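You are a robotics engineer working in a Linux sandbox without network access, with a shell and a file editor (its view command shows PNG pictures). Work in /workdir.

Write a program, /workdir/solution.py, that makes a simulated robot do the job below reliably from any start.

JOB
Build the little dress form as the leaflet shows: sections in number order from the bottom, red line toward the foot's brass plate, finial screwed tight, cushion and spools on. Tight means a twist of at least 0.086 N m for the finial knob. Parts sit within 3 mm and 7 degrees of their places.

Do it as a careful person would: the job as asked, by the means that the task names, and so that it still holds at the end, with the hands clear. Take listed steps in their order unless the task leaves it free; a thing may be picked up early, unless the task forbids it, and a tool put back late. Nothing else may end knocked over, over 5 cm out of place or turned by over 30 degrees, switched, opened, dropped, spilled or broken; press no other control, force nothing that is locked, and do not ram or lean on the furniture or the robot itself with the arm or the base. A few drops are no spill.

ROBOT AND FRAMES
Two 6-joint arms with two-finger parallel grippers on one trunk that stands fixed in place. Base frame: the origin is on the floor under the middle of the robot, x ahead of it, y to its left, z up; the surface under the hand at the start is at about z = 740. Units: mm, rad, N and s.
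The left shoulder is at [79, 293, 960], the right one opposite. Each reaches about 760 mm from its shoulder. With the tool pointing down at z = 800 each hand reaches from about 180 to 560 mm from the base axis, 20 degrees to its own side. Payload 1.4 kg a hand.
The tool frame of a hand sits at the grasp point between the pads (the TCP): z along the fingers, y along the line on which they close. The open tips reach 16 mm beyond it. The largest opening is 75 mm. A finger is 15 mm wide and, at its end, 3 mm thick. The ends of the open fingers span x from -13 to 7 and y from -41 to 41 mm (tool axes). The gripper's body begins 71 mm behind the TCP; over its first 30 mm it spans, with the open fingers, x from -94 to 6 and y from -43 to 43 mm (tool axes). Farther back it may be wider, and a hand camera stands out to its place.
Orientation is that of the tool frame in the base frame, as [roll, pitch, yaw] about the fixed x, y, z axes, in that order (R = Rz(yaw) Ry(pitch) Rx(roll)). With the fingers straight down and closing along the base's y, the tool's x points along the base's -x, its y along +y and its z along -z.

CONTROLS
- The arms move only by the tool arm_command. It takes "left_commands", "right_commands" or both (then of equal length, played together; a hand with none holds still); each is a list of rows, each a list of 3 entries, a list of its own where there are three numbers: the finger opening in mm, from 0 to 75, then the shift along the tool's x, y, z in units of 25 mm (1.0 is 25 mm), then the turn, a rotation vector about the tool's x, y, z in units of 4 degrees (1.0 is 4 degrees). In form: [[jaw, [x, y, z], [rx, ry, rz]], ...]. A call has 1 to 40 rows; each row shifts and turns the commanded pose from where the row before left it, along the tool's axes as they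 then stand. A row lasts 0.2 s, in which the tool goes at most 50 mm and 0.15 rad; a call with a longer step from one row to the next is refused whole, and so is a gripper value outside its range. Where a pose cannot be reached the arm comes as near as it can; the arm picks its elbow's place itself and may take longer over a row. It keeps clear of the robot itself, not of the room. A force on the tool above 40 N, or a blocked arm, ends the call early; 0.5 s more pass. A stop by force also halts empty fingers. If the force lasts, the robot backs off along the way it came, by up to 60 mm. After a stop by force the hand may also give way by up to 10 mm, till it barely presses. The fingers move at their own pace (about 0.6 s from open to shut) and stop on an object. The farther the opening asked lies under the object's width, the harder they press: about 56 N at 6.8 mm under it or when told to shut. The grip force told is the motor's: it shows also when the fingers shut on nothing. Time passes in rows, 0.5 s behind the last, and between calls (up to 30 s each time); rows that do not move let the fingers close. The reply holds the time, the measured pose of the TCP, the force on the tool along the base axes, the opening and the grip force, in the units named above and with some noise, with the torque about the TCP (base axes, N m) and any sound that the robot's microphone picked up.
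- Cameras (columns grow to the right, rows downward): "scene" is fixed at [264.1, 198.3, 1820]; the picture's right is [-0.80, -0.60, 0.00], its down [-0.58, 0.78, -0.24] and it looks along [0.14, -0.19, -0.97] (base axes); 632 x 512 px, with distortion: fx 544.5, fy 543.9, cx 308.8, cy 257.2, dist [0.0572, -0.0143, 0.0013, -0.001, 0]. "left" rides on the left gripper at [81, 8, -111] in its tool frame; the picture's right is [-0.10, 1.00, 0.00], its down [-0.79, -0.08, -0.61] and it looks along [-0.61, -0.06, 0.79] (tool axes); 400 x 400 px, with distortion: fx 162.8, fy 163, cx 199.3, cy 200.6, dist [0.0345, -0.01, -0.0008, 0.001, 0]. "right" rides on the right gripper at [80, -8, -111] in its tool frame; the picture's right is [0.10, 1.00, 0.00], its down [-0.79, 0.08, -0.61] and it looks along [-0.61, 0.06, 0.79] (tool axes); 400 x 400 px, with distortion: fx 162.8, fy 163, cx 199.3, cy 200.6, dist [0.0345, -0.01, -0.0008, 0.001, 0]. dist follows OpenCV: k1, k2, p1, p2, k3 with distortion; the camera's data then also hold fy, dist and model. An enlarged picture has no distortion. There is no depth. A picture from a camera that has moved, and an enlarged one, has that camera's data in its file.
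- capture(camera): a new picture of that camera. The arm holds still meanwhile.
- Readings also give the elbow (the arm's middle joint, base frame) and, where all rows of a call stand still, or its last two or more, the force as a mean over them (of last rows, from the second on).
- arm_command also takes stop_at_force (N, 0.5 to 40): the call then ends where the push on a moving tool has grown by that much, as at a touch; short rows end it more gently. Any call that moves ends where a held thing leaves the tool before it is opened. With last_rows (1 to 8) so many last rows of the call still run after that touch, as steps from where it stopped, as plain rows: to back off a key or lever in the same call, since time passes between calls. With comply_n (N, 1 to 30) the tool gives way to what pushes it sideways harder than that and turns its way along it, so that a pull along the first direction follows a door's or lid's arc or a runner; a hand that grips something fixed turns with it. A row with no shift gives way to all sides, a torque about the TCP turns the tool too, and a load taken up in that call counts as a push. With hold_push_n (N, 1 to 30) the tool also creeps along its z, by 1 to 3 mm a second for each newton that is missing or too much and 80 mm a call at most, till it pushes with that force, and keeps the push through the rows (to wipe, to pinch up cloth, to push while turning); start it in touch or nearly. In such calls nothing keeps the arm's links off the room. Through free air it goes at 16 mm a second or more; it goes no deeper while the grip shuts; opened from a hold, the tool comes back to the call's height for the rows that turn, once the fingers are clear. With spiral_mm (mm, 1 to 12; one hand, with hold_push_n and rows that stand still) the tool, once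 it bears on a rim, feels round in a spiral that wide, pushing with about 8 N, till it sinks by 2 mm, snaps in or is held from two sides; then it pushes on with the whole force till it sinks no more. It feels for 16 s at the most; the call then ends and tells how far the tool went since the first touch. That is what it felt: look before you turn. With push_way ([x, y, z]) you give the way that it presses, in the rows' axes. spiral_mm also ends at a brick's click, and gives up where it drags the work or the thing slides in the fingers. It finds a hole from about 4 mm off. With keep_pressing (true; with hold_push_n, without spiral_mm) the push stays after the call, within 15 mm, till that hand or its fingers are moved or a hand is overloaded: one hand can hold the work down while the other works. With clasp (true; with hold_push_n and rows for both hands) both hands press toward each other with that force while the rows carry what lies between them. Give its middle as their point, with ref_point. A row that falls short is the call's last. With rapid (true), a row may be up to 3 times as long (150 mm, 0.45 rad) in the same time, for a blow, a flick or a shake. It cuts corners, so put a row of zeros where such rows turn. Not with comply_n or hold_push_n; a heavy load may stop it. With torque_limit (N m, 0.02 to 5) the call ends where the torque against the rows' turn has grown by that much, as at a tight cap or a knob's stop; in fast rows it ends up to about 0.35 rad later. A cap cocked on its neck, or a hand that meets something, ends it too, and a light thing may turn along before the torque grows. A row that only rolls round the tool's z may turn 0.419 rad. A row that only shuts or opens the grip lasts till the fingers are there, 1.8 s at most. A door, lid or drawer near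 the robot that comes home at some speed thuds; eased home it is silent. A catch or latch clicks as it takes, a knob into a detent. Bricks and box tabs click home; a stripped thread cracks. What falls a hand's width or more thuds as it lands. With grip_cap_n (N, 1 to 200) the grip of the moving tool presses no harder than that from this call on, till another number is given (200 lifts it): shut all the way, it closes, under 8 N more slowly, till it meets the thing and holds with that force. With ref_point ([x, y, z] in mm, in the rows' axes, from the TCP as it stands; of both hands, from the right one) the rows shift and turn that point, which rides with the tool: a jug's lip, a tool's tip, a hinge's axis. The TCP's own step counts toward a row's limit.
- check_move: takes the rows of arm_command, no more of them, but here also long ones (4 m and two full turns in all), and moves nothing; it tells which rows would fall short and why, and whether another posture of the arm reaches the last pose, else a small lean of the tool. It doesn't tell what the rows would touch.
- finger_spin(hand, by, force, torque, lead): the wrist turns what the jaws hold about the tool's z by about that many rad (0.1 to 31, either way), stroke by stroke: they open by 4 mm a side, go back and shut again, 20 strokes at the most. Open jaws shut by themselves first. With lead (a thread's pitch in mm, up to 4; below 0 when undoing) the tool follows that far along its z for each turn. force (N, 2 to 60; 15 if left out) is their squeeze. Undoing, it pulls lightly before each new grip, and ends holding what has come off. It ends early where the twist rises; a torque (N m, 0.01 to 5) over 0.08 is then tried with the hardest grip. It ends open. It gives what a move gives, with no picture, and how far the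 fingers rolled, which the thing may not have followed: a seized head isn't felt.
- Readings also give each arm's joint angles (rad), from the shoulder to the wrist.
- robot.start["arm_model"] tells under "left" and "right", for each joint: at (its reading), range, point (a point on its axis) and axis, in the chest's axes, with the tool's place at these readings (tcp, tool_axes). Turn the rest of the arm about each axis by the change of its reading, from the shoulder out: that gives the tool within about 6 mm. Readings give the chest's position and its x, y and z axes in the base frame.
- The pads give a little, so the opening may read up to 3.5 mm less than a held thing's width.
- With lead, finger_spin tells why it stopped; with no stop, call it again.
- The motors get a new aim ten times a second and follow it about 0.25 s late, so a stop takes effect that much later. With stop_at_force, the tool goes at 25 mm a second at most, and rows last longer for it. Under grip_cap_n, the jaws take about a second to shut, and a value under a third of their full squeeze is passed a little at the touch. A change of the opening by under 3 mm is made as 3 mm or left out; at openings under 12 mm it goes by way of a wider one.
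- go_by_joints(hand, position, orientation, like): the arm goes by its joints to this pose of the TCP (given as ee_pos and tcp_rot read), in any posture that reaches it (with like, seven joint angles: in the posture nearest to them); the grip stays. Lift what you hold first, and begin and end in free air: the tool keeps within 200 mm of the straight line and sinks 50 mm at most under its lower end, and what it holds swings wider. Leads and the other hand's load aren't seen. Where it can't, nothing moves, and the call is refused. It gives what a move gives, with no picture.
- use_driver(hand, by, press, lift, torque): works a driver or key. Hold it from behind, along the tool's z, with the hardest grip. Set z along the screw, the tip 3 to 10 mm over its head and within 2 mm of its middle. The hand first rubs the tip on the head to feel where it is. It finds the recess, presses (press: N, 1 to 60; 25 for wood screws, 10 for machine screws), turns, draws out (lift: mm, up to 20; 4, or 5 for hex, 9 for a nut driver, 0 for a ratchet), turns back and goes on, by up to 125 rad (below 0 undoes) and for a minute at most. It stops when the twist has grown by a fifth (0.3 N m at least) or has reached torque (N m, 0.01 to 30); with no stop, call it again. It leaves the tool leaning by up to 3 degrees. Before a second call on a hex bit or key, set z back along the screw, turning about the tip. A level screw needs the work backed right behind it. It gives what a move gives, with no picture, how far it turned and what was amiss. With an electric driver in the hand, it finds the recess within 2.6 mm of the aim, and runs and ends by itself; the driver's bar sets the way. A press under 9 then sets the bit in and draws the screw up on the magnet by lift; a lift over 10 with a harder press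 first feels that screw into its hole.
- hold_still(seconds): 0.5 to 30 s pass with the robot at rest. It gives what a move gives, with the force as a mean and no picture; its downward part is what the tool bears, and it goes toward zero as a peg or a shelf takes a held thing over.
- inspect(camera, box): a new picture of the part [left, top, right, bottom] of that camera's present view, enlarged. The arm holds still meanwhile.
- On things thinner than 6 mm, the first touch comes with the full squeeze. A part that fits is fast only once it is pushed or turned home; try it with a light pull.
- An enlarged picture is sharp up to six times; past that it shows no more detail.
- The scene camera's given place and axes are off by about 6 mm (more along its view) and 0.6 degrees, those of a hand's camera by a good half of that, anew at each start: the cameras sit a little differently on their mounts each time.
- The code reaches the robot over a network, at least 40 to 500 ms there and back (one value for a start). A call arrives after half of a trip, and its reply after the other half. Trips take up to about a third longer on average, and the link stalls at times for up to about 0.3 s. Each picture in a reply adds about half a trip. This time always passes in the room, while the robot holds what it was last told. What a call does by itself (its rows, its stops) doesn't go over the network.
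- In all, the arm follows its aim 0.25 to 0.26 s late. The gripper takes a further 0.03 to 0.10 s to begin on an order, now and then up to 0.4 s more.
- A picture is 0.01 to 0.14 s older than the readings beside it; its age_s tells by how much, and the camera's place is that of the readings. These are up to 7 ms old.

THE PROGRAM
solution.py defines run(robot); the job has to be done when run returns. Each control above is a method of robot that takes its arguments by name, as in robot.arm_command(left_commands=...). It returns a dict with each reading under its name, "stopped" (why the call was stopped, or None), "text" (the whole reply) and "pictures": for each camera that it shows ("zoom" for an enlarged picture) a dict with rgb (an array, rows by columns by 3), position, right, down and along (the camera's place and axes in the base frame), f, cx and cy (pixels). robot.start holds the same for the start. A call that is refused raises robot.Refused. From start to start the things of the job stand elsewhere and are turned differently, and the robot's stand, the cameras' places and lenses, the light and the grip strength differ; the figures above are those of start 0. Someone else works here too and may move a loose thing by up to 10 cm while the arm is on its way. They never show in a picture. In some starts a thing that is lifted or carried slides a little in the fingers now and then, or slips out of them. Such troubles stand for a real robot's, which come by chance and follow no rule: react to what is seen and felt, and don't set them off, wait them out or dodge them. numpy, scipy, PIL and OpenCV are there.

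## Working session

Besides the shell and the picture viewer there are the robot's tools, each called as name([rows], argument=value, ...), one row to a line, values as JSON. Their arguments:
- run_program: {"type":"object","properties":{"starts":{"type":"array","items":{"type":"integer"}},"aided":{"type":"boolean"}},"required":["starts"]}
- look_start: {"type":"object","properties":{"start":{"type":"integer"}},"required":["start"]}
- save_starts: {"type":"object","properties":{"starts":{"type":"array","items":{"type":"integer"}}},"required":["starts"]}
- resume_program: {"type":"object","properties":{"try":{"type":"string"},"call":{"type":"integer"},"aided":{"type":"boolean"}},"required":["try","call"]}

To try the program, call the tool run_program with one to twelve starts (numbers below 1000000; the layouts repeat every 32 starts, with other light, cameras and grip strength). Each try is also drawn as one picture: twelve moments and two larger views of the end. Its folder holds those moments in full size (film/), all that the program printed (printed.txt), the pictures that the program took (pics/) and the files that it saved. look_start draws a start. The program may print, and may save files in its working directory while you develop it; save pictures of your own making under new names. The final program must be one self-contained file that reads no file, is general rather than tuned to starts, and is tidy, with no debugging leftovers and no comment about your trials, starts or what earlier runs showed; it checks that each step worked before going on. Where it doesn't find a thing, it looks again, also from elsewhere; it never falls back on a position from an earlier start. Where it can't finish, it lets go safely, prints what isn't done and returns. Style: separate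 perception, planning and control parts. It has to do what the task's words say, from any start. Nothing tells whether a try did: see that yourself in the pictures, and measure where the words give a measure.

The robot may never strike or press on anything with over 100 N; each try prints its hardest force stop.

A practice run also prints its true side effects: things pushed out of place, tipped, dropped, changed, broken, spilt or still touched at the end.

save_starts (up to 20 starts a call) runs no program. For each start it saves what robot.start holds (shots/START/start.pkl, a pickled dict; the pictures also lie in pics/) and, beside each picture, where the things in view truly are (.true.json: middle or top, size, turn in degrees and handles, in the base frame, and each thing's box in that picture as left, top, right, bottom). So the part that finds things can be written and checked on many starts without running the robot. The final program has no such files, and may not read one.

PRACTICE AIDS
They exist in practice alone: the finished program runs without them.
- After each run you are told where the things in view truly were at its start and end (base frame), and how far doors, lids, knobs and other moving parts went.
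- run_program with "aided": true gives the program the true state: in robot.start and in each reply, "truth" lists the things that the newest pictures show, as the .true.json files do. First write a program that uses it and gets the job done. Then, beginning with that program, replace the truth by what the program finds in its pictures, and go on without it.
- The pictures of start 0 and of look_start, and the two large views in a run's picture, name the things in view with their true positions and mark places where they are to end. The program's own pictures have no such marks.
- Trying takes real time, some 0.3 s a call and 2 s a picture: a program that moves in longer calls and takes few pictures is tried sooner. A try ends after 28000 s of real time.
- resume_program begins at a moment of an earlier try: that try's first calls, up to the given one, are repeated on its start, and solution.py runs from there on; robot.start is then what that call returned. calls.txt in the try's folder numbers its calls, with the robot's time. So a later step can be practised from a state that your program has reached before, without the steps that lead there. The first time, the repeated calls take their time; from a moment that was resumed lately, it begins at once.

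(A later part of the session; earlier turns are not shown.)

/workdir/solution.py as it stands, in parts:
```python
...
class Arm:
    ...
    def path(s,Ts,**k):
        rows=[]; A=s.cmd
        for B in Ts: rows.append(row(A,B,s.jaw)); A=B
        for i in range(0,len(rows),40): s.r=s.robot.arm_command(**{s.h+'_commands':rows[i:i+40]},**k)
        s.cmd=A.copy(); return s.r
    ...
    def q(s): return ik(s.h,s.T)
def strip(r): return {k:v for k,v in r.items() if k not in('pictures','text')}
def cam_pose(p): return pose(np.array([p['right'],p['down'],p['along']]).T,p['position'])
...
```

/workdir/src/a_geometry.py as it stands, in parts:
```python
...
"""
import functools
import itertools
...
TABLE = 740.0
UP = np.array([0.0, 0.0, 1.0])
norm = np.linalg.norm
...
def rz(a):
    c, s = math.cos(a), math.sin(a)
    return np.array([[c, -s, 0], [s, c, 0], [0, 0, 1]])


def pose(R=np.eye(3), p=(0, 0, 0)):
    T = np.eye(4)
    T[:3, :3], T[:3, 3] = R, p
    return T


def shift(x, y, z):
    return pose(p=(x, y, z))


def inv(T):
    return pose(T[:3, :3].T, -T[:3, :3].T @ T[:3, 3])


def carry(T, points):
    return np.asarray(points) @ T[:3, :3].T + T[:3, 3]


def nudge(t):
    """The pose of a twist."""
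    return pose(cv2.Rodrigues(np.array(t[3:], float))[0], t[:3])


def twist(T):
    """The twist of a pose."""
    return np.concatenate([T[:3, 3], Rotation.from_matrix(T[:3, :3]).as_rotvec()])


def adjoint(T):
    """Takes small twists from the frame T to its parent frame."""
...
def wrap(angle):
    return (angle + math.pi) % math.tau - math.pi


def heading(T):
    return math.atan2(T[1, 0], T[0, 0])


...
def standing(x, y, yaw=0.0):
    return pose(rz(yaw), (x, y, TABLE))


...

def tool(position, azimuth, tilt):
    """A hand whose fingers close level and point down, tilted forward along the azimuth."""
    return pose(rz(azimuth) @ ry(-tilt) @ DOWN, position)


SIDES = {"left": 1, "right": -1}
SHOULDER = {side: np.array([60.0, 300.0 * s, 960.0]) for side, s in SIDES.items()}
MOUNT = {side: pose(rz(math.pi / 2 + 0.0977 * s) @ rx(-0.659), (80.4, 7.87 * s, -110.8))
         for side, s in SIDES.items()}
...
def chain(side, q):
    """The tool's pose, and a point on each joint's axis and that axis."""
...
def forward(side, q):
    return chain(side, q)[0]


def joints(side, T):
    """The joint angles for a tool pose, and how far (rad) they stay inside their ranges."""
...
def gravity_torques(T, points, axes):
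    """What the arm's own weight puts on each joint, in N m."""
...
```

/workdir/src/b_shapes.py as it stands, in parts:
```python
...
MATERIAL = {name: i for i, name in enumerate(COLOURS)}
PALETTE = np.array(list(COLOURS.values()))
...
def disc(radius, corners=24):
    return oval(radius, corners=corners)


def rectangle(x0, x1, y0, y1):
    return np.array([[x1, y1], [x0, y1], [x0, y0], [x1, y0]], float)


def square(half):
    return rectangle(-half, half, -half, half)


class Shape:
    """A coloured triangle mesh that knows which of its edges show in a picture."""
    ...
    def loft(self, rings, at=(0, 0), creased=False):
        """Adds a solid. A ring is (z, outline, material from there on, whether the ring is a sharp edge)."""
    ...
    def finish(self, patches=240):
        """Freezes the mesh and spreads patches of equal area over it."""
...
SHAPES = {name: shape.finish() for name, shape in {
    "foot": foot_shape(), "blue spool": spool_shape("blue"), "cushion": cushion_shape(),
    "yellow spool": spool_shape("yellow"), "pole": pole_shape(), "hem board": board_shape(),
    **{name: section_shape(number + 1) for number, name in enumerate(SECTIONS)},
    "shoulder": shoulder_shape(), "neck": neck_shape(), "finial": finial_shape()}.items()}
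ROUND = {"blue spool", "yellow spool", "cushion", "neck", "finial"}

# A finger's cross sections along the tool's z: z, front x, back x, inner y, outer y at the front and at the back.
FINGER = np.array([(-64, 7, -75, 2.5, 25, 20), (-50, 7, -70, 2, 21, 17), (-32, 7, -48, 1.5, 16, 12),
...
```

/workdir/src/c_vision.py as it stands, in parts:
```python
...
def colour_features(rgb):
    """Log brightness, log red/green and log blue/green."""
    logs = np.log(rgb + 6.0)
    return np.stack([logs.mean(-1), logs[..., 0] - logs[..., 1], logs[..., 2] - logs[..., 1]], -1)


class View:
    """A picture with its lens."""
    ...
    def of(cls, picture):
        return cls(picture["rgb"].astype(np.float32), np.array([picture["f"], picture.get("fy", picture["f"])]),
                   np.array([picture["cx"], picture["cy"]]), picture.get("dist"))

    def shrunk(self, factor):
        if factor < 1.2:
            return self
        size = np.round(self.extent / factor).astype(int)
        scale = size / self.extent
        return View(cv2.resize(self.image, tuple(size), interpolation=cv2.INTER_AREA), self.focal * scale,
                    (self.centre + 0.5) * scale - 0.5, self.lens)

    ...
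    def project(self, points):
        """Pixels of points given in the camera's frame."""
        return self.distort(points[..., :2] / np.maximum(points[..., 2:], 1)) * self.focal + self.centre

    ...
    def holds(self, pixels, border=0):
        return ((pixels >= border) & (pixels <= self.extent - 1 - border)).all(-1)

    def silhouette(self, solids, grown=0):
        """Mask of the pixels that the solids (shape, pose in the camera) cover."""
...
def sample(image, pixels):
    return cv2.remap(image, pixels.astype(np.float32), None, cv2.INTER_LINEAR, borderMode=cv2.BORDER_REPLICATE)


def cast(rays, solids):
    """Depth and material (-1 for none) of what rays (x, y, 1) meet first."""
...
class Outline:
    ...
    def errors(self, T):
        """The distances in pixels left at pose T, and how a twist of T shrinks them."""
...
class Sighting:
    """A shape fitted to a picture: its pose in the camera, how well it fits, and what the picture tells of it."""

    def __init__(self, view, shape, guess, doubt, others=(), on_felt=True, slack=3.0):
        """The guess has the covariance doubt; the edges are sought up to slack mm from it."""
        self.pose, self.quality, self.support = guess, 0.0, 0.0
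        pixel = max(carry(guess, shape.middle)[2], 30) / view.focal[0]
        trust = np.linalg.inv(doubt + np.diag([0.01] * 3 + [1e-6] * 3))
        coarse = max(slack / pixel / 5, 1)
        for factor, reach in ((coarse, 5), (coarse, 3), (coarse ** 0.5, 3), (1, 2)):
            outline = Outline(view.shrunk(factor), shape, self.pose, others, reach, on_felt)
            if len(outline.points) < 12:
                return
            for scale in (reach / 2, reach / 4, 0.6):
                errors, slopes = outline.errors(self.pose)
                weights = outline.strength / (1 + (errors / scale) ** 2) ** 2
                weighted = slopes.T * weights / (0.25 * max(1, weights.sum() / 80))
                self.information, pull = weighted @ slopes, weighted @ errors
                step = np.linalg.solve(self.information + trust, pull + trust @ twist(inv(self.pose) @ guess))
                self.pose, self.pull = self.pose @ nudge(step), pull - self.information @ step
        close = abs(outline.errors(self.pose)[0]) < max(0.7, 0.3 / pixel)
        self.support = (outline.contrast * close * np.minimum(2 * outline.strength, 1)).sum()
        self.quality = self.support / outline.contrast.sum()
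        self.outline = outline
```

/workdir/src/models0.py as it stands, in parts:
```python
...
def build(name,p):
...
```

View /workdir/tmp/a.png

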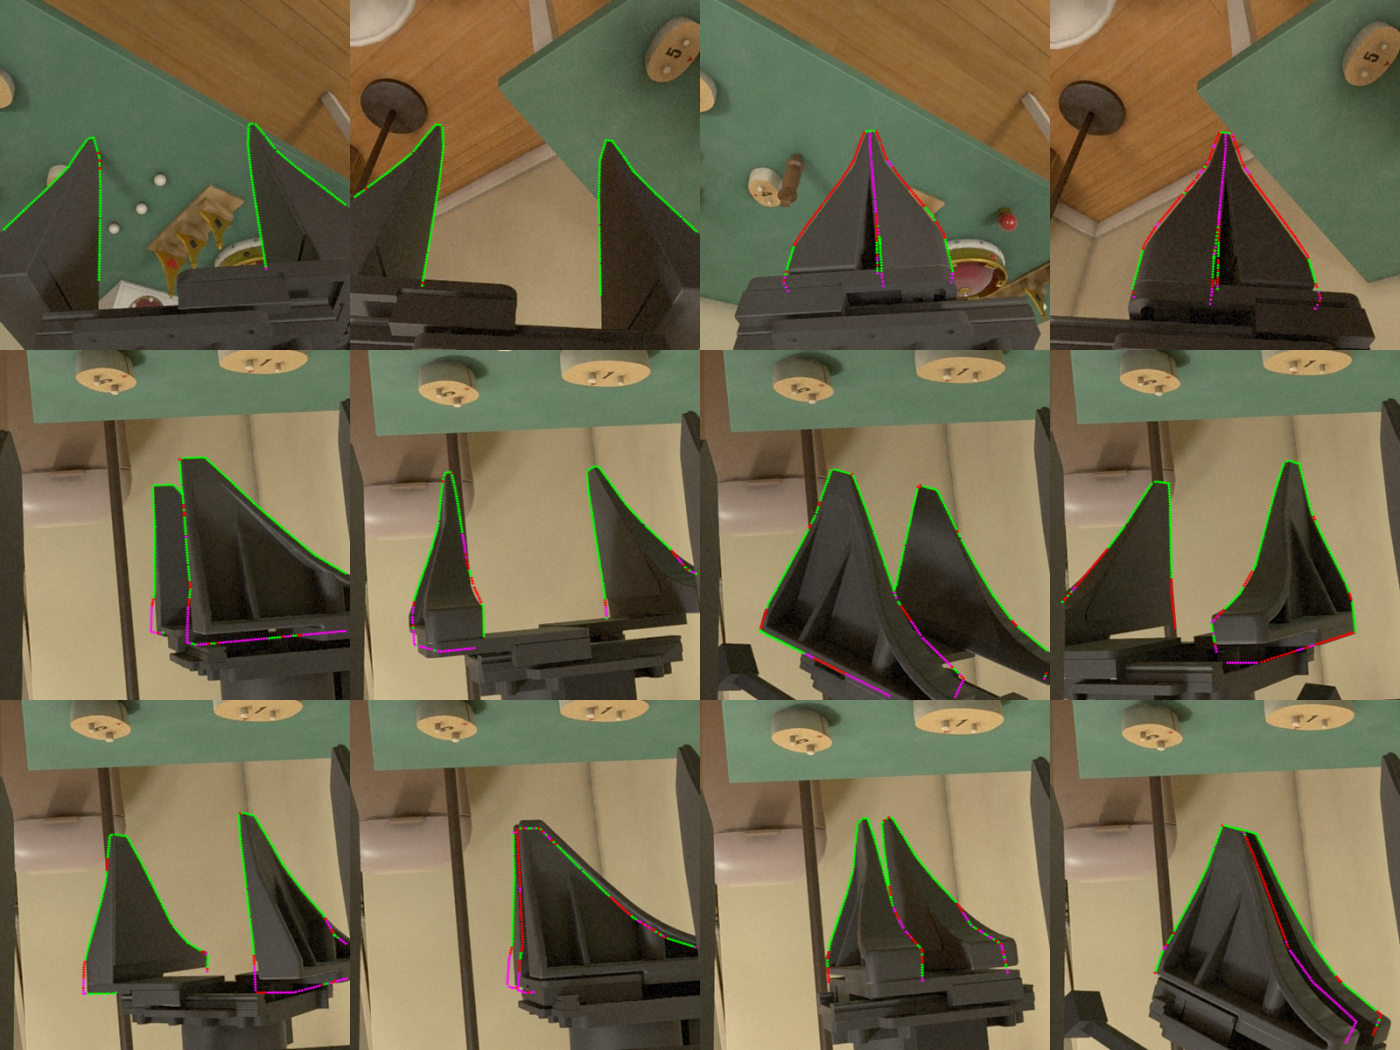

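```bash
cd /workdir; python3 - <<'E'
s=open('src/b_shapes.py').read()
s=s[:s.index("# A finger's cross sections")]
s+='''# A finger's cross sections: the tool's z, its back edge (x), and its inner and outer face (y) when shut.
FINGER = [(-62, -90, 3.8, 23), (-53, -90, 3.5, 23), (-44, -65.6, 2.7, 21.4), (-33, -48.2, 2.0, 16.6),
          (-20, -36.7, 1.3, 11.2), (-7, -25.2, 0.5, 6.7), (4, -15.4, 0, 5.0), (16, -4.5, 0, 2.7)]
FINGER_FRONT, TIP, WIDEST = 7.0, 16.0, 75.0


def add_finger(shape, sign, gap):
    def outline(back, inner, outer):
        return rectangle(back, FINGER_FRONT, *sorted((sign * (gap / 2 + inner), sign * (gap / 2 + outer))))

    return shape.loft([(z, outline(*rest), "gripper", 0) for z, *rest in FINGER])


@functools.lru_cache(None)
def finger_shapes(gap):
    return [add_finger(Shape(), sign, gap).finish() for sign in (1, -1)]


OPEN_FINGERS = add_finger(add_finger(Shape(), 1, WIDEST), -1, WIDEST).finish()
PALM = [Shape().loft([(z, outline, "gripper", 0) for z in span]).finish() for span, outline in (
    ((-101, -58), rectangle(-94, 12, -62, 62)), ((-160, -101), disc(36, 12) + [-44, 0]))]
'''
open('src/b_shapes.py','w').write(s)
s=open('src/c_vision.py').read()
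s=s.replace('''    def __init__(self, view, shape, guess, doubt, others=(), on_felt=True, slack=3.0):
        """The guess has the covariance doubt; the edges are sought up to slack mm from it."""
        self.pose, self.quality, self.support = guess, 0.0, 0.0
        pixel = max(carry(guess, shape.middle)[2], 30) / view.focal[0]''','''    def __init__(self, view, shape, guess, doubt, others, on_felt, slack, start=None):
        """The guess has the covariance doubt; the edges are sought up to slack mm from the start."""
        self.shape, self.pose, self.quality, self.support = shape, guess if start is None else start, 0.0, 0.0
        self.pixel = pixel = max(carry(guess, shape.middle)[2], 30) / view.focal[0]''')
s+='''
    def measurement(self, expected):
        """The twist from an expected pose to the seen one, and its covariance."""
        noise = np.linalg.inv(self.information + np.diag([1e-4] * 3 + [1e-1] * 3))
        middle = carry(self.pose, self.shape.middle)
        ray = middle @ self.pose[:3, :3]
        relative = 0.5 * self.pixel / self.shape.size
        bias = np.diag([(0.2 * self.pixel + 0.04) ** 2] * 3 + [(1.5 * relative + 0.002) ** 2] * 3)
        bias[:3, :3] += np.outer(ray, ray) * (relative + 0.001) ** 2
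        lever = adjoint(shift(*self.shape.middle))
        return twist(inv(expected) @ self.pose) + noise @ self.pull, noise + lever @ bias @ lever.T


def felt_share(features):
    """How surely each pixel is felt, from its colour features next to the felt's."""
    return 1 / (1 + np.exp(np.clip((norm(features[..., 1:], axis=-1) - 0.19) / 0.025, -20, 20)))


class Colouring:
    """How well each pixel of a picture suits each material; rates poses of a shape by that."""

    def __init__(self, view, felt, hidden):
        self.view = view = view.shrunk(view.focal[0] / 260)
        features = colour_features(cv2.GaussianBlur(view.image, (0, 0), 0.6)) - felt
        bare = felt_share(features)
        spread = 0.11 + 0.12 * norm(PALETTE[:, 1:], axis=1)
        distance = ((features - PALETTE[:, None, None]) / np.column_stack([spread * 0 + 0.55, spread, spread])
                    [:, None, None]) ** 2
        maps = (1 - bare) * (0.1 + 0.9 * np.exp(-0.5 * distance.sum(3))) - bare
        maps[MATERIAL["felt"]] = 0
        self.maps = np.pad(maps * ~view.silhouette(hidden), ((0, 0), (1, 1), (1, 1)))

    def rate(self, shape, poses):
        turned = poses[:, :3, :3].transpose(0, 2, 1)
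        points = shape.patches @ turned + poses[:, None, :3, 3]
        facing = -np.einsum("ijk,ijk->ij", shape.patch_normals @ turned, points)
        pixels = np.clip(self.view.project(points) + 1.5, 0, self.view.extent + 1).astype(int)
        suits = self.maps[shape.patch_materials, pixels[..., 1], pixels[..., 0]]
        return (np.maximum(facing, 0) / np.maximum(points[..., 2], 30) ** 3 * suits).sum(1) * shape.patch_area

    def climb(self, shape, start, doubt, count=300, rounds=4):
        """The best rated pose near a start with the covariance doubt, and its rating."""
        random = np.random.default_rng(0)
        values, vectors = np.linalg.eigh(doubt)
        root = vectors * np.sqrt(np.maximum(values, 0))
        for scale in 0.55 ** np.arange(rounds):
            twists = random.normal(size=(count, 6)) @ root.T * scale
            twists[0] = 0
            poses = np.tile(np.eye(4), (count, 1, 1))
            poses[:, :3, :3], poses[:, :3, 3] = Rotation.from_rotvec(twists[:, 3:]).as_matrix(), twists[:, :3]
            ratings = self.rate(shape, start @ poses)
            start = start @ poses[ratings.argmax()]
        return start, ratings.max()
'''
open('src/c_vision.py','w').write(s)
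E
cat > src/d_belief.py <<'E'
from c_vision import *

# ======================================================================================================
# Perception: what is known of the arms and the parts
# ======================================================================================================

# How an arm's true pose departs from its readings: joint offsets, sag per N m, play, a rest that changes with
# the posture, and twists of the shoulder and of the camera on its mount. Usual values and their spread.
OFFSET, SAG, PLAY, REST, STAND, SEAT = (slice(6 * i, 6 * i + 6) for i in range(6))
ARM_USUAL = np.concatenate([
    [0, 0.005, 0, 0, 0, 0], [0, 0.0007, 0.0005, 0.009, 0.015, 0], [-0.003, -0.0008, 0, 0, -0.0016, -0.0006],
    np.zeros(6), [0, 0, 0, -0.0015, -0.016, 0], np.zeros(6)])
ARM_SPREAD = np.concatenate([
    [0.012, 0.01, 0.01, 0.03, 0.035, 0.045], [0, 0.0006, 0.0006, 0.006, 0.008, 0], [0.0012] + [0.0008] * 5,
    [0.0015, 0.001, 0.001, 0.0013, 0.0016, 0.0016], [7, 4, 5, 0.003, 0.006, 0.001], [3, 3, 6, 0.006, 0.006, 0.006]])


def on_table(across, turn):
    """The spread of a part that stands on the table."""
    return np.array([across, across, 0.1, 0.002, 0.002, turn])


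class Belief:
    """A Kalman filter over the calibration of both arms and the poses of the parts."""

    def __init__(self):
        sizes = {**{side: len(ARM_USUAL) for side in SIDES}, **{name: 6 for name in SHAPES}}
        ends = np.cumsum(list(sizes.values()))
        self.slot = {key: slice(end - size, end) for (key, size), end in zip(sizes.items(), ends)}
        self.covariance = np.diag(np.concatenate([ARM_SPREAD, ARM_SPREAD, np.zeros(6 * len(SHAPES))]) ** 2)
        self.arm = {side: ARM_USUAL.copy() for side in SIDES}
        self.q, self.pushed = {side: np.zeros(6) for side in SIDES}, {side: np.zeros(6) for side in SIDES}
        self.poses, self.holder = {}, {}

    def read(self, side, q, lag):
        """Takes in an arm's joint angles, and how far they trail their command."""
        kept = math.exp(-norm(q - self.q[side]) / 0.5)
        rest = np.arange(REST.start, REST.stop) + self.slot[side].start
        self.arm[side][REST] *= kept
        self.covariance[rest] *= kept
        self.covariance[:, rest] *= kept
        self.covariance[rest, rest] += (1 - kept ** 2) * ARM_SPREAD[REST] ** 2
        self.q[side], self.pushed[side] = q, np.clip(lag / 0.004, -1, 1)

    def hand(self, side, q=None, pushed=None):
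        """The true pose of a tool, now or at other joint readings."""
        arm = self.arm[side]
        q = self.q[side] if q is None else q
        pushed = self.pushed[side] if pushed is None else pushed
        rest = arm[REST] * math.exp(-norm(q - self.q[side]) / 0.5)
        true = q + arm[OFFSET] + arm[SAG] * gravity_torques(*chain(side, q)) + arm[PLAY] * pushed + rest
        return shift(*SHOULDER[side]) @ nudge(arm[STAND]) @ shift(*-SHOULDER[side]) @ forward(side, true)

    def mount(self, side):
        return MOUNT[side] @ nudge(self.arm[side][SEAT])

    def camera(self, side):
        return self.hand(side) @ self.mount(side)

    def readings_for(self, side, T):
        """The joint readings at which the tool truly has the pose T, and their margin to the limits."""
        told = T
        for _ in range(3):
            q = joints(side, told)[0]
            told = forward(side, q) @ inv(self.hand(side, q)) @ T
        return joints(side, told)

    def where(self, name):
        return self.hand(self.holder[name]) @ self.poses[name] if name in self.holder else self.poses[name]

    def put(self, name, T, spread, holder=None):
        """Starts afresh on a part; a held part's pose is given in the tool's frame."""
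        self.forget(name)
        self.poses[name] = T
        if holder:
            self.holder[name] = holder
        slot = self.slot[name]
        self.covariance[slot], self.covariance[:, slot] = 0, 0
        self.loosen(name, spread)

    def loosen(self, name, spread):
        self.covariance[self.slot[name], self.slot[name]] += np.diag(np.square(spread))

    def forget(self, name):
        self.poses.pop(name, None)
        self.holder.pop(name, None)

    def hand_slopes(self, side):
        """How the state twists a tool, in the base frame."""
        T, points, axes = chain(side, self.q[side])
        screws = np.hstack([np.cross(points, axes), axes]).T
        slopes = np.zeros((6, len(self.covariance)))
        slopes[:, self.slot[side]] = np.hstack([
            screws, screws * gravity_torques(T, points, axes), screws * self.pushed[side], screws,
            adjoint(shift(*SHOULDER[side])), np.zeros((6, 6))])
        return slopes

    def expect(self, side, name):
        """The pose of a part (None: of the hand itself) in a camera, and how the state twists it."""
        T = self.hand(side) if name is None else self.where(name)
        seen = inv(self.camera(side)) @ T
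        slopes = np.zeros((6, len(self.covariance)))
        if name is not None:
            moved = self.hand_slopes(self.holder[name]) if name in self.holder else 0
            slopes = adjoint(inv(T)) @ (moved - self.hand_slopes(side))
            slopes[:, self.slot[name]] = np.eye(6)
        slopes[:, self.slot[side]][:, SEAT] = -adjoint(inv(seen))
        return seen, slopes

    def doubt(self, slopes):
        return slopes @ self.covariance @ slopes.T

    def absorb(self, side, name, sighting, gate=40.0):
        """Corrects the state by a sighting, unless that is too unlikely; tells whether it did."""
        expected, slopes = self.expect(side, name)
        change, noise = sighting.measurement(expected)
        noise[5, 5] += 1.0 if name in ROUND else 0.0
        weight = np.linalg.inv(self.doubt(slopes) + noise)
        self.surprise = change @ weight @ change
        if self.surprise > gate:
            return False
        shared = self.covariance @ slopes.T
        step = shared @ weight @ change
        self.covariance -= shared @ weight @ shared.T
        self.covariance = (self.covariance + self.covariance.T) / 2
        for key in SIDES:
            self.arm[key] += step[self.slot[key]]
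        for key in self.poses:
            self.poses[key] = self.poses[key] @ nudge(step[self.slot[key]])
        return True
E
cat > src/e_eyes.py <<'E'
from d_belief import *

# ======================================================================================================
# Perception: looking through a wrist camera
# ======================================================================================================

CELL = 2.5
MAP_X, MAP_Y = np.arange(100, 950, CELL), np.arange(-800, 800, CELL)
MAP_POINTS = np.stack(np.meshgrid(MAP_X, MAP_Y, [TABLE], indexing="ij"), -1)[:, :, 0]


def note(*words):
    pass


class Eye:
    """Takes the pictures of one wrist camera and turns them into beliefs."""

    def __init__(self, robot, belief, arm):
        self.robot, self.belief, self.arm, self.side = robot, belief, arm, arm.side
        self.wide = View.of(robot.start["pictures"][self.side])
        self.felts, self.tried = [], []

    def develop(self, picture):
        self.arm.read_camera(pose(np.array([picture["right"], picture["down"], picture["along"]]).T,
                                  picture["position"]))
        return View.of(picture)

    def glance(self):
        self.wide = self.develop(self.robot.capture(camera=self.side)["pictures"][self.side])
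        return self.wide

    def pixels(self, points):
        """Where points of the room show in the whole picture."""
        return self.wide.project(carry(inv(self.belief.camera(self.side)), points))

    def zoom(self, points, border):
        """An enlarged picture of the points with a border (mm) round them."""
        pixels = np.clip(self.pixels(points), 0, 400)
        distance = norm(np.mean(points, 0) - self.belief.camera(self.side)[:3, 3])
        middle = (pixels.min(0) + pixels.max(0)) / 2
        half = np.clip(np.ptp(pixels, axis=0).max() / 2 + border * self.wide.focal[0] / distance, 34, 199)
        u, v = np.clip(middle, half, 400 - half)
        box = [int(u - half), int(v - half), int(u + half), int(v + half)]
        return self.develop(self.robot.inspect(camera=self.side, box=box)["pictures"]["zoom"])

    def hand_solids(self):
        T = inv(self.belief.mount(self.side))
        return [(shape, T) for shape in PALM + finger_shapes(round(self.arm.gap))]

    def part_solids(self, *left_out):
        T = inv(self.belief.camera(self.side))
        return [(SHAPES[name], T @ self.belief.where(name)) for name in self.belief.poses if name not in left_out]

    @property
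    def felt(self):
        return np.median(self.felts, 0)

    def learn_felt(self, view):
        """The felt's colour is the commonest one in the middle of the table."""
        points = MAP_POINTS[(abs(MAP_POINTS[..., 0] - 430) < 180) & (abs(MAP_POINTS[..., 1]) < 480)][::7]
        pixels = self.pixels(points)
        u, v = pixels[view.holds(pixels) & (pixels[:, 1] < 175)].astype(int).T
        if len(u) > 300:
            self.felts.append(np.median(colour_features(view.image[v, u]), 0))

    def check_fingers(self):
        """Finds the open fingers in the picture, which tells how the camera sits on the hand."""
        view = self.zoom(carry(self.belief.hand(self.side), OPEN_FINGERS.vertices[OPEN_FINGERS.vertices[:, 2] > -25]), 3)
        seen, slopes = self.belief.expect(self.side, None)
        doubt, palm = self.belief.doubt(slopes), [(shape, seen) for shape in PALM]
        slack = float(np.clip(3 * math.sqrt(doubt[0, 0]), 2, 7))
        sighting = Sighting(view, OPEN_FINGERS, seen, doubt, palm, False, slack)
        ok = sighting.quality > 0.45 and self.belief.absorb(self.side, None, sighting)
        note("fingers", self.side, sighting, ok)
        return ok

    def measure(self, view, name, on_felt=True, least=0.5):
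        """Refines a part's pose from a picture; tells whether it shows where it is believed to be."""
        shape, (seen, slopes) = SHAPES[name], self.belief.expect(self.side, name)
        doubt, start = self.belief.doubt(slopes), seen
        spread = math.sqrt(np.trace(doubt[:3, :3]) + np.trace(doubt[3:5, 3:5]) * shape.radius ** 2
                           + (name not in ROUND) * doubt[5, 5] * shape.radius ** 2)
        if spread > 4:
            start = Colouring(view, self.felt, self.hand_solids()).climb(shape, seen, 2 * doubt)[0]
        sighting = Sighting(view, shape, seen, doubt, self.hand_solids() + self.part_solids(name), on_felt,
                            min(1.5 + 1.5 * spread, 6), start)
        ok = sighting.quality > least and sighting.support > 10 and self.belief.absorb(self.side, name, sighting)
        note("measure", name, sighting, ok, spread)
        return ok

    def in_sight(self, name):
        """The share of a part that the whole picture shows past the hand."""
        points = carry(self.belief.expect(self.side, name)[0], SHAPES[name].patches[::4])
        shown = self.wide.holds(self.wide.project(points), 3) & (points[:, 2] > 30)
        rays = points / np.maximum(points[:, 2:], 1)
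        return np.mean(shown & (cast(rays, self.hand_solids())[0] > points[:, 2]))

    def table_masks(self, view, camera, height, hand, parts):
        """Which map cells, lifted to a height, show in a picture, which show felt, and which a known part."""
        points = carry(inv(camera), MAP_POINTS + UP * height)
        pixels = view.project(points)
        bare = felt_share(colour_features(cv2.GaussianBlur(view.image, (0, 0), 0.7)) - self.felt)
        layers = sample(np.dstack([view.silhouette(hand, 4), bare, view.silhouette(parts, 2)]).astype(np.float32),
                        pixels)
        steep = camera[2, 3] - TABLE > 0.5 * norm(points, axis=2)
        shown = view.holds(pixels, 2) & (points[..., 2] > 30) & (layers[..., 0] < 0.5) & steep
        return shown, shown & (layers[..., 1] > 0.5), shown & (layers[..., 2] > 0.5)

    def strangers(self, view):
        """Places and half widths of things on the felt that no known part explains, nearest first."""
        camera = self.belief.camera(self.side)
        shown, bare, known = self.table_masks(view, camera, 10, self.hand_solids(), self.part_solids())
        depth = cv2.distanceTransform((shown & ~bare & ~known).astype(np.uint8), cv2.DIST_L2, 5) * CELL
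        depth = cv2.GaussianBlur(depth, (0, 0), 1.5)

        def share(mask, reach):
            return cv2.blur(mask.astype(np.float32), (int(2 * reach / CELL),) * 2)

        peaks = (depth == ndimage.maximum_filter(depth, 15)) & (depth > 6.5) & (depth < 80)
        peaks &= (share(shown, 38) > 0.97) & (share(bare | known, 110) > 0.35 * share(shown, 110))
        peaks &= (abs(MAP_POINTS[..., 0] - 510) < 320) & (abs(MAP_POINTS[..., 1]) < 660)
        found = zip(MAP_POINTS[peaks] + UP * 10, depth[peaks])
        return sorted(found, key=lambda item: norm(item[0] - camera[:3, 3]))

    def candidates(self, colouring, spot):
        """The best rated standing pose of each kind of part that covers a spot."""
        camera, rated = self.belief.camera(self.side), []
        for name, shape in SHAPES.items():
            ray = spot - camera[:3, 3]
            base = spot + ray / ray[2] * (TABLE + min(shape.middle[2], shape.patches[:, 2].mean()) - spot[2])
            yaws = [0.0] if name in ROUND or name == "pole" else np.arange(6) * math.pi / 6
            steps = np.linspace(-0.28, 0.28, 9) * shape.size
            poses = np.array([standing(base[0], base[1], yaw) for yaw in yaws]).repeat(81, 0)
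            poses[:, :2, 3] += np.tile(list(itertools.product(steps, steps)), (len(yaws), 1))
            poses = inv(camera) @ poses
            start = poses[colouring.rate(shape, poses).argmax()]
            spread = [0.04 * shape.size] * 2 + [0, 0, 0, 0.2 * (len(yaws) > 1)]
            seen, rating = colouring.climb(shape, start, np.diag(np.square(spread)), 60, 3)
            rated.append((rating, name, camera @ seen))
        return sorted(rated, key=lambda item: -item[0])

    def identify(self, spot, half_width):
        """Looks closely at a spot; gives the name and the sighting of the part that fits there best."""
        reach = 105 if half_width > 36 else 66 if half_width > 16 else 55
        view = self.zoom(spot + reach * np.array([[1, 0, 0], [-1, 0, 0], [0, 1, 0], [0, -1, 0]]), 0)
        others = self.hand_solids() + self.part_solids()
        rated = self.candidates(Colouring(view, self.felt, others), spot)
        camera, fits = self.belief.camera(self.side), []
        for rating, name, T in rated[:5]:
            if rating < 0.72 * rated[0][0]:
                break
            turns = [0] if name in ROUND else [0, 0.52, 1.05] if name == "pole" else [0, math.pi]
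            for turn in turns:
                trial = copy.deepcopy(self.belief)
                trial.put(name, T @ pose(rz(turn)), on_table(20, 0.3))
                seen, slopes = trial.expect(self.side, name)
                sighting = Sighting(view, SHAPES[name], seen, trial.doubt(slopes), others, True, 5.0)
                fits.append((sighting.quality, name, sighting, rating / rated[0][0]))
        fits.sort(key=lambda fit: -fit[0])
        note("identify", spot, half_width, fits)
        return fits[0][1:3] if fits else (None, None)

    def adopt(self, name, sighting):
        """Takes a newly seen part into the belief, standing on the table."""
        camera = self.belief.camera(self.side)
        T = camera @ sighting.pose
        ray = T[:3, 3] - camera[:3, 3]
        x, y, _ = camera[:3, 3] + ray * (TABLE - camera[2, 3]) / ray[2]
        self.belief.put(name, standing(x, y, heading(T)), on_table(30, 0.3))
        if not self.belief.absorb(self.side, name, sighting):
            self.belief.forget(name)
        return name in self.belief.poses

    def sweep(self):
        """Takes a whole picture, refines the parts in it and names the things that are new."""
        view = self.glance()
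        self.learn_felt(view)
        for name in sorted(self.belief.poses, key=lambda name: -SHAPES[name].size):
            if self.in_sight(name) > 0.9:
                self.measure(view, name)
        seen_here = []
        while len(self.belief.poses) < len(SHAPES):
            spots = [(spot, width) for spot, width in self.strangers(view)
                     if all(norm(spot - other) > 25 for other in seen_here)
                     and sum(norm(spot - other) < 30 for other in self.tried) < 2]
            if not spots:
                break
            seen_here.append(spots[0][0])
            name, sighting = self.identify(*spots[0])
            if not (name and sighting.quality > 0.6 and name not in self.belief.poses
                    and self.adopt(name, sighting)):
                self.tried.append(spots[0][0])
        return view
E
sed -i 's/^import functools/import copy\nimport functools/' src/a_geometry.py
cat > src/g_control.py <<'E'
from e_eyes import *

# ======================================================================================================
# Control
# ======================================================================================================


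class Arm:
    """Moves one arm along joint paths and keeps the belief up with its readings."""

    def __init__(self, robot, belief, side):
        self.robot, self.belief, self.side = robot, belief, side
        self.jaw, self.camera_offsets = WIDEST, []
        self.aim = self.read_joints(robot.start)
        self.take(robot.start)

    def read_joints(self, reply):
        self.told = pose(Rotation.from_euler("xyz", reply[f"{self.side}_tcp_rot"]).as_matrix(),
                         reply[f"{self.side}_ee_pos"])
        return joints(self.side, self.told)[0]

    def take(self, reply):
        self.q, self.gap = self.read_joints(reply), reply[f"{self.side}_finger_gap"]
        self.force, self.stopped = np.array(reply[f"{self.side}_force"]), reply["stopped"]
        self.fresh = True
        if self.stopped:
            self.aim = self.q
        self.belief.read(self.side, self.q, self.aim - self.q)

    def read_camera(self, camera):
        """A picture's camera pose is a finer reading than the joints', but for a fixed offset."""
        T = camera @ inv(MOUNT[self.side])
        if self.fresh:
            self.camera_offsets.append(T[:3, 3] - self.told[:3, 3])
        T[:3, 3] -= np.mean(self.camera_offsets, 0)
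        self.q, self.fresh = joints(self.side, T)[0], False
        self.belief.read(self.side, self.q, self.aim - self.q)

    def jump(self, q):
        """Goes by joints through free air; afterwards the robot's command is known exactly."""
        T, self.aim = forward(self.side, q), q
        self.take(self.robot.go_by_joints(hand=self.side, position=T[:3, 3].tolist(),
                                          orientation=Rotation.from_matrix(T[:3, :3]).as_euler("xyz").tolist()))

    def play(self, aims, **options):
        """Plays one row for each aim; tells whether all of them ran."""
        for first in range(0, len(aims), 40):
            poses = [forward(self.side, q) for q in [self.aim, *aims[first:first + 40]]]
            steps = [twist(inv(A) @ B) for A, B in zip(poses, poses[1:])]
            rows = [[float(self.jaw), (step[:3] / 25).tolist(), (step[3:] / math.radians(4)).tolist()]
                    for step in steps]
            self.aim = aims[first:first + 40][-1]
            self.take(self.robot.arm_command(**{f"{self.side}_commands": rows}, **options))
            if self.stopped:
                return False
        return True

    def follow(self, path, speed=200.0):
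        """Follows a chain of joint postures, easing in and out, at up to a speed in mm/s."""
        fine = np.vstack([np.linspace(a, b, 12, endpoint=False) for a, b in zip([self.aim, *path], path)] + [path[-1]])
        poses = [forward(self.side, q) for q in fine]
        steps = np.array([twist(inv(A) @ B) for A, B in zip(poses, poses[1:])])
        lengths = np.maximum(norm(steps[:, :3], axis=1), 330 * norm(steps[:, 3:], axis=1))
        way = np.concatenate([[0], np.cumsum(lengths + 1e-6)])
        count = int(way[-1] / (0.2 * speed)) + 2
        pace = np.minimum(np.minimum(np.arange(count), np.arange(count)[::-1]) / 2 + 0.5, 1)
        marks = np.cumsum(pace) / pace.sum() * way[-1]
        return self.play(list(np.column_stack([np.interp(marks, way, angles) for angles in fine.T])))
E
cat > src/h_job.py <<'E'
from g_control import *

# ======================================================================================================
# The job
# ======================================================================================================

# Lookouts of the left arm, mirrored for the right: bearing and distance from the shoulder, height, turn, tilt.
LOOKOUTS = [(0.0, 310, 1000, 0.0, 0.0), (0.35, 400, 980, -0.9, 0.25), (0.0, 460, 1000, 0.0, 0.3),
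            (-0.25, 470, 940, 1.1, 0.35), (-0.6, 500, 1000, 0.45, 0.4), (-0.8, 340, 980, -0.6, 0.1),
            (-0.8, 400, 950, -0.75, 0.4)]
PARKED = (0.7, 200, 990, 0.0, 0.1)


def posture(side, bearing, distance, height, turn, tilt):
    sign = SIDES[side]
    position = SHOULDER[side] * [1, 1, 0] + rz(sign * bearing) @ [distance, 0, height]
    return joints(side, tool(position, sign * (bearing + turn), tilt))[0]


class Job:
    def __init__(self, robot):
        self.belief = Belief()
        self.arms = {side: Arm(robot, self.belief, side) for side in SIDES}
        self.eyes = {side: Eye(robot, self.belief, arm) for side, arm in self.arms.items()}

    def survey(self):
        for side, arm in self.arms.items():
            arm.jump(posture(side, *PARKED))
        for side, arm in self.arms.items():
            for number, lookout in enumerate(LOOKOUTS):
                arm.follow([posture(side, *lookout)])
                if number < 3:
                    self.eyes[side].check_fingers()
                self.eyes[side].sweep()
            arm.follow([posture(side, *PARKED)])

    def work(self):
        self.survey()


def run(robot):
    Job(robot).work()
E
cat > src/z_dev.py <<'E'
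from h_job import *
import os, pickle, time, traceback, glob
np.set_printoptions(precision=1, suppress=True, linewidth=200)
class Dev:
    """recording wrapper (development only)"""
    def __init__(s, robot):
        s.robot = robot; s.start = robot.start; s.Refused = robot.Refused; s.log = []; s.n = 0; s.pic = 0; s.truth = {}; s.t = 0
        s.keep(robot.start, 'start', {})
    def keep(s, r, name, k):
        if 'time' in r: s.t = r['time']
        if r.get('truth'):
            sp = 0
            for t in r['truth']:
                key = t['name']
                if 'spool' in key: key += str(sp); sp += 1
                s.truth[key] = t
            s.last_truth = r['truth']
        r = dict(r)
        if r.get('pictures'): r['pictures'] = {c: {**p, 'rgb': None} for c, p in r['pictures'].items()}
        s.log.append((name, k, r))
    def __getattr__(s, name):
        if name.startswith('__'): raise AttributeError(name)
        def call(**k):
            r = getattr(s.robot, name)(**k); s.n += 1
            if r.get('pictures'): s.pic += 1
            s.keep(r, name, k)
            if r.get('stopped'): note('STOPPED', name, r['stopped'])
            if 'sound' in r.get('text', '').lower() or 'heard' in r.get('text', '').lower(): note('TEXT', r['text'][:900])
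            return r
        return call
DEV = {}
def _fmt(w):
    if isinstance(w, Sighting): return 'q=%.2f n=%.0f px=%.2f' % (w.quality, w.support, w.pixel)
    if isinstance(w, float): return '%.2f' % w
    if isinstance(w, list) and w and isinstance(w[0], tuple): return ' | '.join('%s %.2f r%.2f' % (f[1], f[0], f[3]) for f in w[:4])
    return str(w)
def _note(*words):
    r = DEV['robot']
    extra = ''
    if words[0] in ('measure', 'fingers'): extra = ' chi=%.0f' % getattr(DEV['job'].belief, 'surprise', -1)
    print('[c%d p%d t%.0f]' % (r.n, r.pic, r.t), *[_fmt(w) for w in words], extra, file=DEV['out'], flush=True)
    sg = [w for w in words if isinstance(w, Sighting)] + [w[0][2] for w in words if isinstance(w, list) and w and isinstance(w[0], tuple)]
    if sg and hasattr(sg[0], 'outline'):
        o = sg[0].outline; e = o.errors(sg[0].pose)[0]
        DEV.setdefault('marks', []).append((r.pic, words[0], str(words[1])[:12], o.view.project(carry(sg[0].pose, o.points)).astype(np.float16), e.astype(np.float16), o.strength.astype(np.float16)))
def _install():
    import sys
    for m in list(sys.modules.values()):
        if getattr(m, '__file__', '') and '/workdir/src/' in (m.__file__ or '') and hasattr(m, 'note'): m.note = _note
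    globals()['note'] = _note
TRUE = {'iron foot': 'foot', 'pin cushion ring': 'cushion', 'turned pole': 'pole', 'hem board': 'hem board', 'hem section': 'section 1', 'hip section': 'section 2', 'seat section': 'section 3', 'belly section': 'section 4', 'waist section': 'section 5', 'rib section': 'section 6', 'bust section': 'section 7', 'shoulder section': 'shoulder', 'neck piece': 'neck', 'finial knob': 'finial'}
def compare(job, truth):
    sp = ['blue spool', 'yellow spool']; rows = []
    for t in truth:
        n = TRUE.get(t['name']) or (sp.pop(0) if 'spool' in t['name'] else None)
        if n is None: continue
        if n not in job.belief.poses: note('MISSING', n, t['centre']); continue
        V = SHAPES[n].vertices; T = job.belief.where(n); c = carry(T, (V.min(0) + V.max(0)) / 2)
        dy = 0 if n in ROUND else np.degrees(wrap(heading(T) - np.radians(t['yaw'])))
        if n == 'pole': dy = (dy + 45) % 90 - 45
        rows.append((n, c, c - t['centre'], dy))
    if len(rows) > 3:
        A = np.vstack([[[1, 0, -c[1]], [0, 1, c[0]]] for n, c, d, y in rows]); b = np.concatenate([d[:2] for n, c, d, y in rows]); w = np.ones(len(b))
        for _ in range(10): x = np.linalg.lstsq(A * w[:, None], b * w, rcond=None)[0]; w = 1 / np.sqrt(1 + (b - A @ x) ** 2)
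        res = (b - A @ x).reshape(-1, 2)
        note('COMPARE gauge', x * [1, 1, 1e3], 'worst %.1f mm' % abs(res).max(), 'yaw %.1f' % max(abs(r[3]) for r in rows), [(r[0], e.round(1).tolist(), round(r[3], 1)) for r, e in zip(rows, res) if abs(e).max() > 1.5 or abs(r[3]) > 3].__repr__())
def run(robot):
    r = Dev(robot); DEV.update(robot=r, out=open(os.environ.get('DEVLOG', 'log.txt'), 'w')); _install(); t0 = time.process_time()
    try:
        job = DEV['job'] = Job(r)
        dev_main(job, r)
    except Exception:
        traceback.print_exc(); note('CRASH', traceback.format_exc())
    finally:
        note('cpu', time.process_time() - t0)
        if not os.environ.get('DEVLOG'): pickle.dump(r.log, open('log.pkl', 'wb'))
        pickle.dump(DEV.get('marks', []), open(os.environ.get('DEVLOG', 'log.txt')[:-4] + '_marks.pkl', 'wb'))
E
cat > tmp/main_survey.py <<'E'
def dev_main(job, r):
    job.survey()
    truth=r.start.get('truth')
    compare(job, list(r.truth.values()))
    for s in SIDES: note(s,(job.belief.arm[s]*np.r_[[1e3]*24,1,1,1,1e3,1e3,1e3,1,1,1,1e3,1e3,1e3]).round(1).tolist().__repr__())
E
cat > tmp/build.py <<'E'
import sys,glob,re
# usage: build.py [dev_main_file]  (no argument: final program)
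files=sorted(f for f in glob.glob('/workdir/src/[a-y]_*.py'))
dev=sys.argv[1:] 
parts=[]
for f in files+(['/workdir/src/z_dev.py']+dev if dev else []):
    s=re.sub(r'^from [a-z]_\w+ import \*\n','',open(f).read(),flags=re.M).strip('\n')
    parts.append(s)
s='\n\n\n'.join(parts)+'\n'
if not dev:
    s=s.replace('def note(*words):\n    pass\n\n\n','')
    s=re.sub(r'^ *note\(.*\n','',s,flags=re.M)
open('/workdir/solution.py','w').write(s)
compile(s,'solution.py','exec'); print(len(s.splitlines()),'lines')
E
python3 tmp/build.py tmp/main_survey.py; python3 - <<'E'
import sys; sys.path.insert(0,'src')
from h_job import *
for l in LOOKOUTS+[PARKED]:
    q=posture('left',*l); T=forward('left',q); print(joints('left',T)[1].round(2),T[:3,3].round(),(T@MOUNT['left'])[:3,3].round(),q.round(2))
E
```

```text
1136 lines
0.09 [ 370.  300. 1000.] [ 290.  308. 1111.] [ 0.    0.32 -0.2  -0.12  0.   -0.  ]
0.25 [436. 437. 980.] [ 350.  499. 1067.] [ 0.35  0.47 -0.34 -0.28  0.19  0.88]
0.17 [ 520.  300. 1000.] [ 410.  308. 1082.] [ 0.    0.71 -0.81 -0.2   0.   -0.  ]
0.23 [515. 184. 940.] [ 435.  104. 1017.] [-0.28  0.76 -0.65 -0.26 -0.32 -1.11]
-0.03 [ 473.   18. 1000.] [ 358.   43. 1071.] [-0.62  0.92 -1.18 -0.1  -0.18 -0.44]
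0.24 [297.  56. 980.] [ 289.  147. 1082.] [-0.84  0.33 -0.14 -0.27  0.05  0.56]
0.56 [339.  13. 950.] [ 344.  130. 1021.] [-0.76  0.35 -0.04 -0.6   0.28  0.75]
0.25 [213. 429. 990.] [ 138.  376. 1092.] [ 0.7  -0.2   0.38 -0.28 -0.   -0.  ]
```

run_program(starts=[0,3], aided=true)

```text
start 0: the program ran to its end; ended at 69 s after 70 calls; force stops 0; side effects: none; picture: runs/010_start0/film.png
truly, at the start (base frame, mm): iron foot middle [544.0, 72.0, 763.0], turned -90.0 degrees; pin cushion ring middle [523.0, 288.0, 750.0], turned -89.0 degrees; turned pole middle [451.0, 446.0, 786.0], turned 109.0 degrees; hem board middle [398.0, 20.0, 753.0], turned -178.0 degrees; hem section middle [514.0, -302.0, 754.0], turned -16.0 degrees; hip section middle [393.0, 153.0, 754.0], turned -154.0 degrees; seat section middle [400.0, -126.0, 755.0], turned -91.0 degrees; belly section middle [528.0, 429.0, 754.0], turned 45.0 degrees; waist section middle [370.0, -339.0, 754.0], turned 126.0 degrees; rib section middle [411.0, 285.0, 754.0], turned -62.0 degrees; bust section middle [666.0, -321.0, 754.0], turned 105.0 degrees; shoulder section middle [494.0, -173.0, 763.0], turned 70.0 degrees; neck piece middle [331.0, -183.0, 749.0], turned -70.0 degrees; short thread spool middle [404.0, -207.0, 756.0], turned -54.0 degrees; short thread spool middle [632.0, -236.0, 756.0], turned -86.0 degrees; finial knob middle [635.0, -25.0, 754.0], turned -107.0 degrees
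truly, at the end (base frame, mm): iron foot middle [544.0, 72.0, 763.0], turned -90.0 degrees; pin cushion ring middle [523.0, 288.0, 750.0], turned -89.0 degrees; turned pole middle [451.0, 446.0, 786.0], turned 109.0 degrees; hem board middle [398.0, 20.0, 753.0], turned -178.0 degrees; hem section middle [514.0, -302.0, 754.0], turned -16.0 degrees; hip section middle [393.0, 153.0, 754.0], turned -154.0 degrees; seat section middle [400.0, -126.0, 755.0], turned -91.0 degrees; belly section middle [528.0, 429.0, 754.0], turned 45.0 degrees; waist section middle [370.0, -339.0, 754.0], turned 126.0 degrees; rib section middle [411.0, 285.0, 754.0], turned -62.0 degrees; bust section middle [666.0, -321.0, 754.0], turned 105.0 degrees; shoulder section middle [494.0, -173.0, 763.0], turned 70.0 degrees; neck piece middle [331.0, -183.0, 749.0], turned -70.0 degrees; short thread spool middle [404.0, -207.0, 756.0], turned -54.0 degrees; short thread spool middle [632.0, -236.0, 756.0], turned -86.0 degrees; finial knob middle [635.0, -25.0, 754.0], turned -107.0 degrees
solution.py:906: RuntimeWarning: invalid value encountered in scalar divide
  fits.append((sighting.quality, name, sighting, rating / rated[0][0]))

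start 3: the program ran to its end; ended at 57 s after 77 calls; force stops 0; side effects: none; picture: runs/010_start3/film.png
truly, at the start (base frame, mm): iron foot middle [473.0, -121.0, 763.0], turned -87.0 degrees; pin cushion ring middle [590.0, -11.0, 750.0], turned -105.0 degrees; turned pole middle [739.0, 58.0, 786.0], turned -126.0 degrees; hem board middle [403.0, -332.0, 753.0], turned 91.0 degrees; hem section middle [366.0, -479.0, 754.0], turned -23.0 degrees; hip section middle [311.0, 114.0, 754.0], turned -38.0 degrees; seat section middle [334.0, -80.0, 755.0], turned 131.0 degrees; belly section middle [710.0, 131.0, 754.0], turned -136.0 degrees; waist section middle [750.0, -506.0, 754.0], turned 40.0 degrees; rib section middle [477.0, 243.0, 754.0], turned -160.0 degrees; bust section middle [321.0, -269.0, 754.0], turned 82.0 degrees; shoulder section middle [473.0, 70.0, 763.0], turned -38.0 degrees; neck piece middle [591.0, -153.0, 749.0], turned -49.0 degrees; short thread spool middle [475.0, -415.0, 756.0], turned -46.0 degrees; short thread spool middle [524.0, -502.0, 756.0], turned -40.0 degrees; finial knob middle [603.0, -307.0, 754.0], turned -12.0 degrees
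truly, at the end (base frame, mm): iron foot middle [473.0, -121.0, 763.0], turned -87.0 degrees; pin cushion ring middle [590.0, -11.0, 750.0], turned -105.0 degrees; turned pole middle [739.0, 58.0, 786.0], turned -126.0 degrees; hem board middle [403.0, -332.0, 753.0], turned 91.0 degrees; hem section middle [366.0, -479.0, 754.0], turned -23.0 degrees; hip section middle [311.0, 114.0, 754.0], turned -38.0 degrees; seat section middle [334.0, -80.0, 755.0], turned 131.0 degrees; belly section middle [710.0, 131.0, 754.0], turned -136.0 degrees; waist section middle [750.0, -506.0, 754.0], turned 40.0 degrees; rib section middle [477.0, 243.0, 754.0], turned -160.0 degrees; bust section middle [321.0, -269.0, 754.0], turned 82.0 degrees; shoulder section middle [473.0, 70.0, 763.0], turned -38.0 degrees; neck piece middle [591.0, -153.0, 749.0], turned -49.0 degrees; short thread spool middle [475.0, -415.0, 756.0], turned -46.0 degrees; short thread spool middle [524.0, -502.0, 756.0], turned -40.0 degrees; finial knob middle [603.0, -307.0, 754.0], turned -12.0 degrees
```

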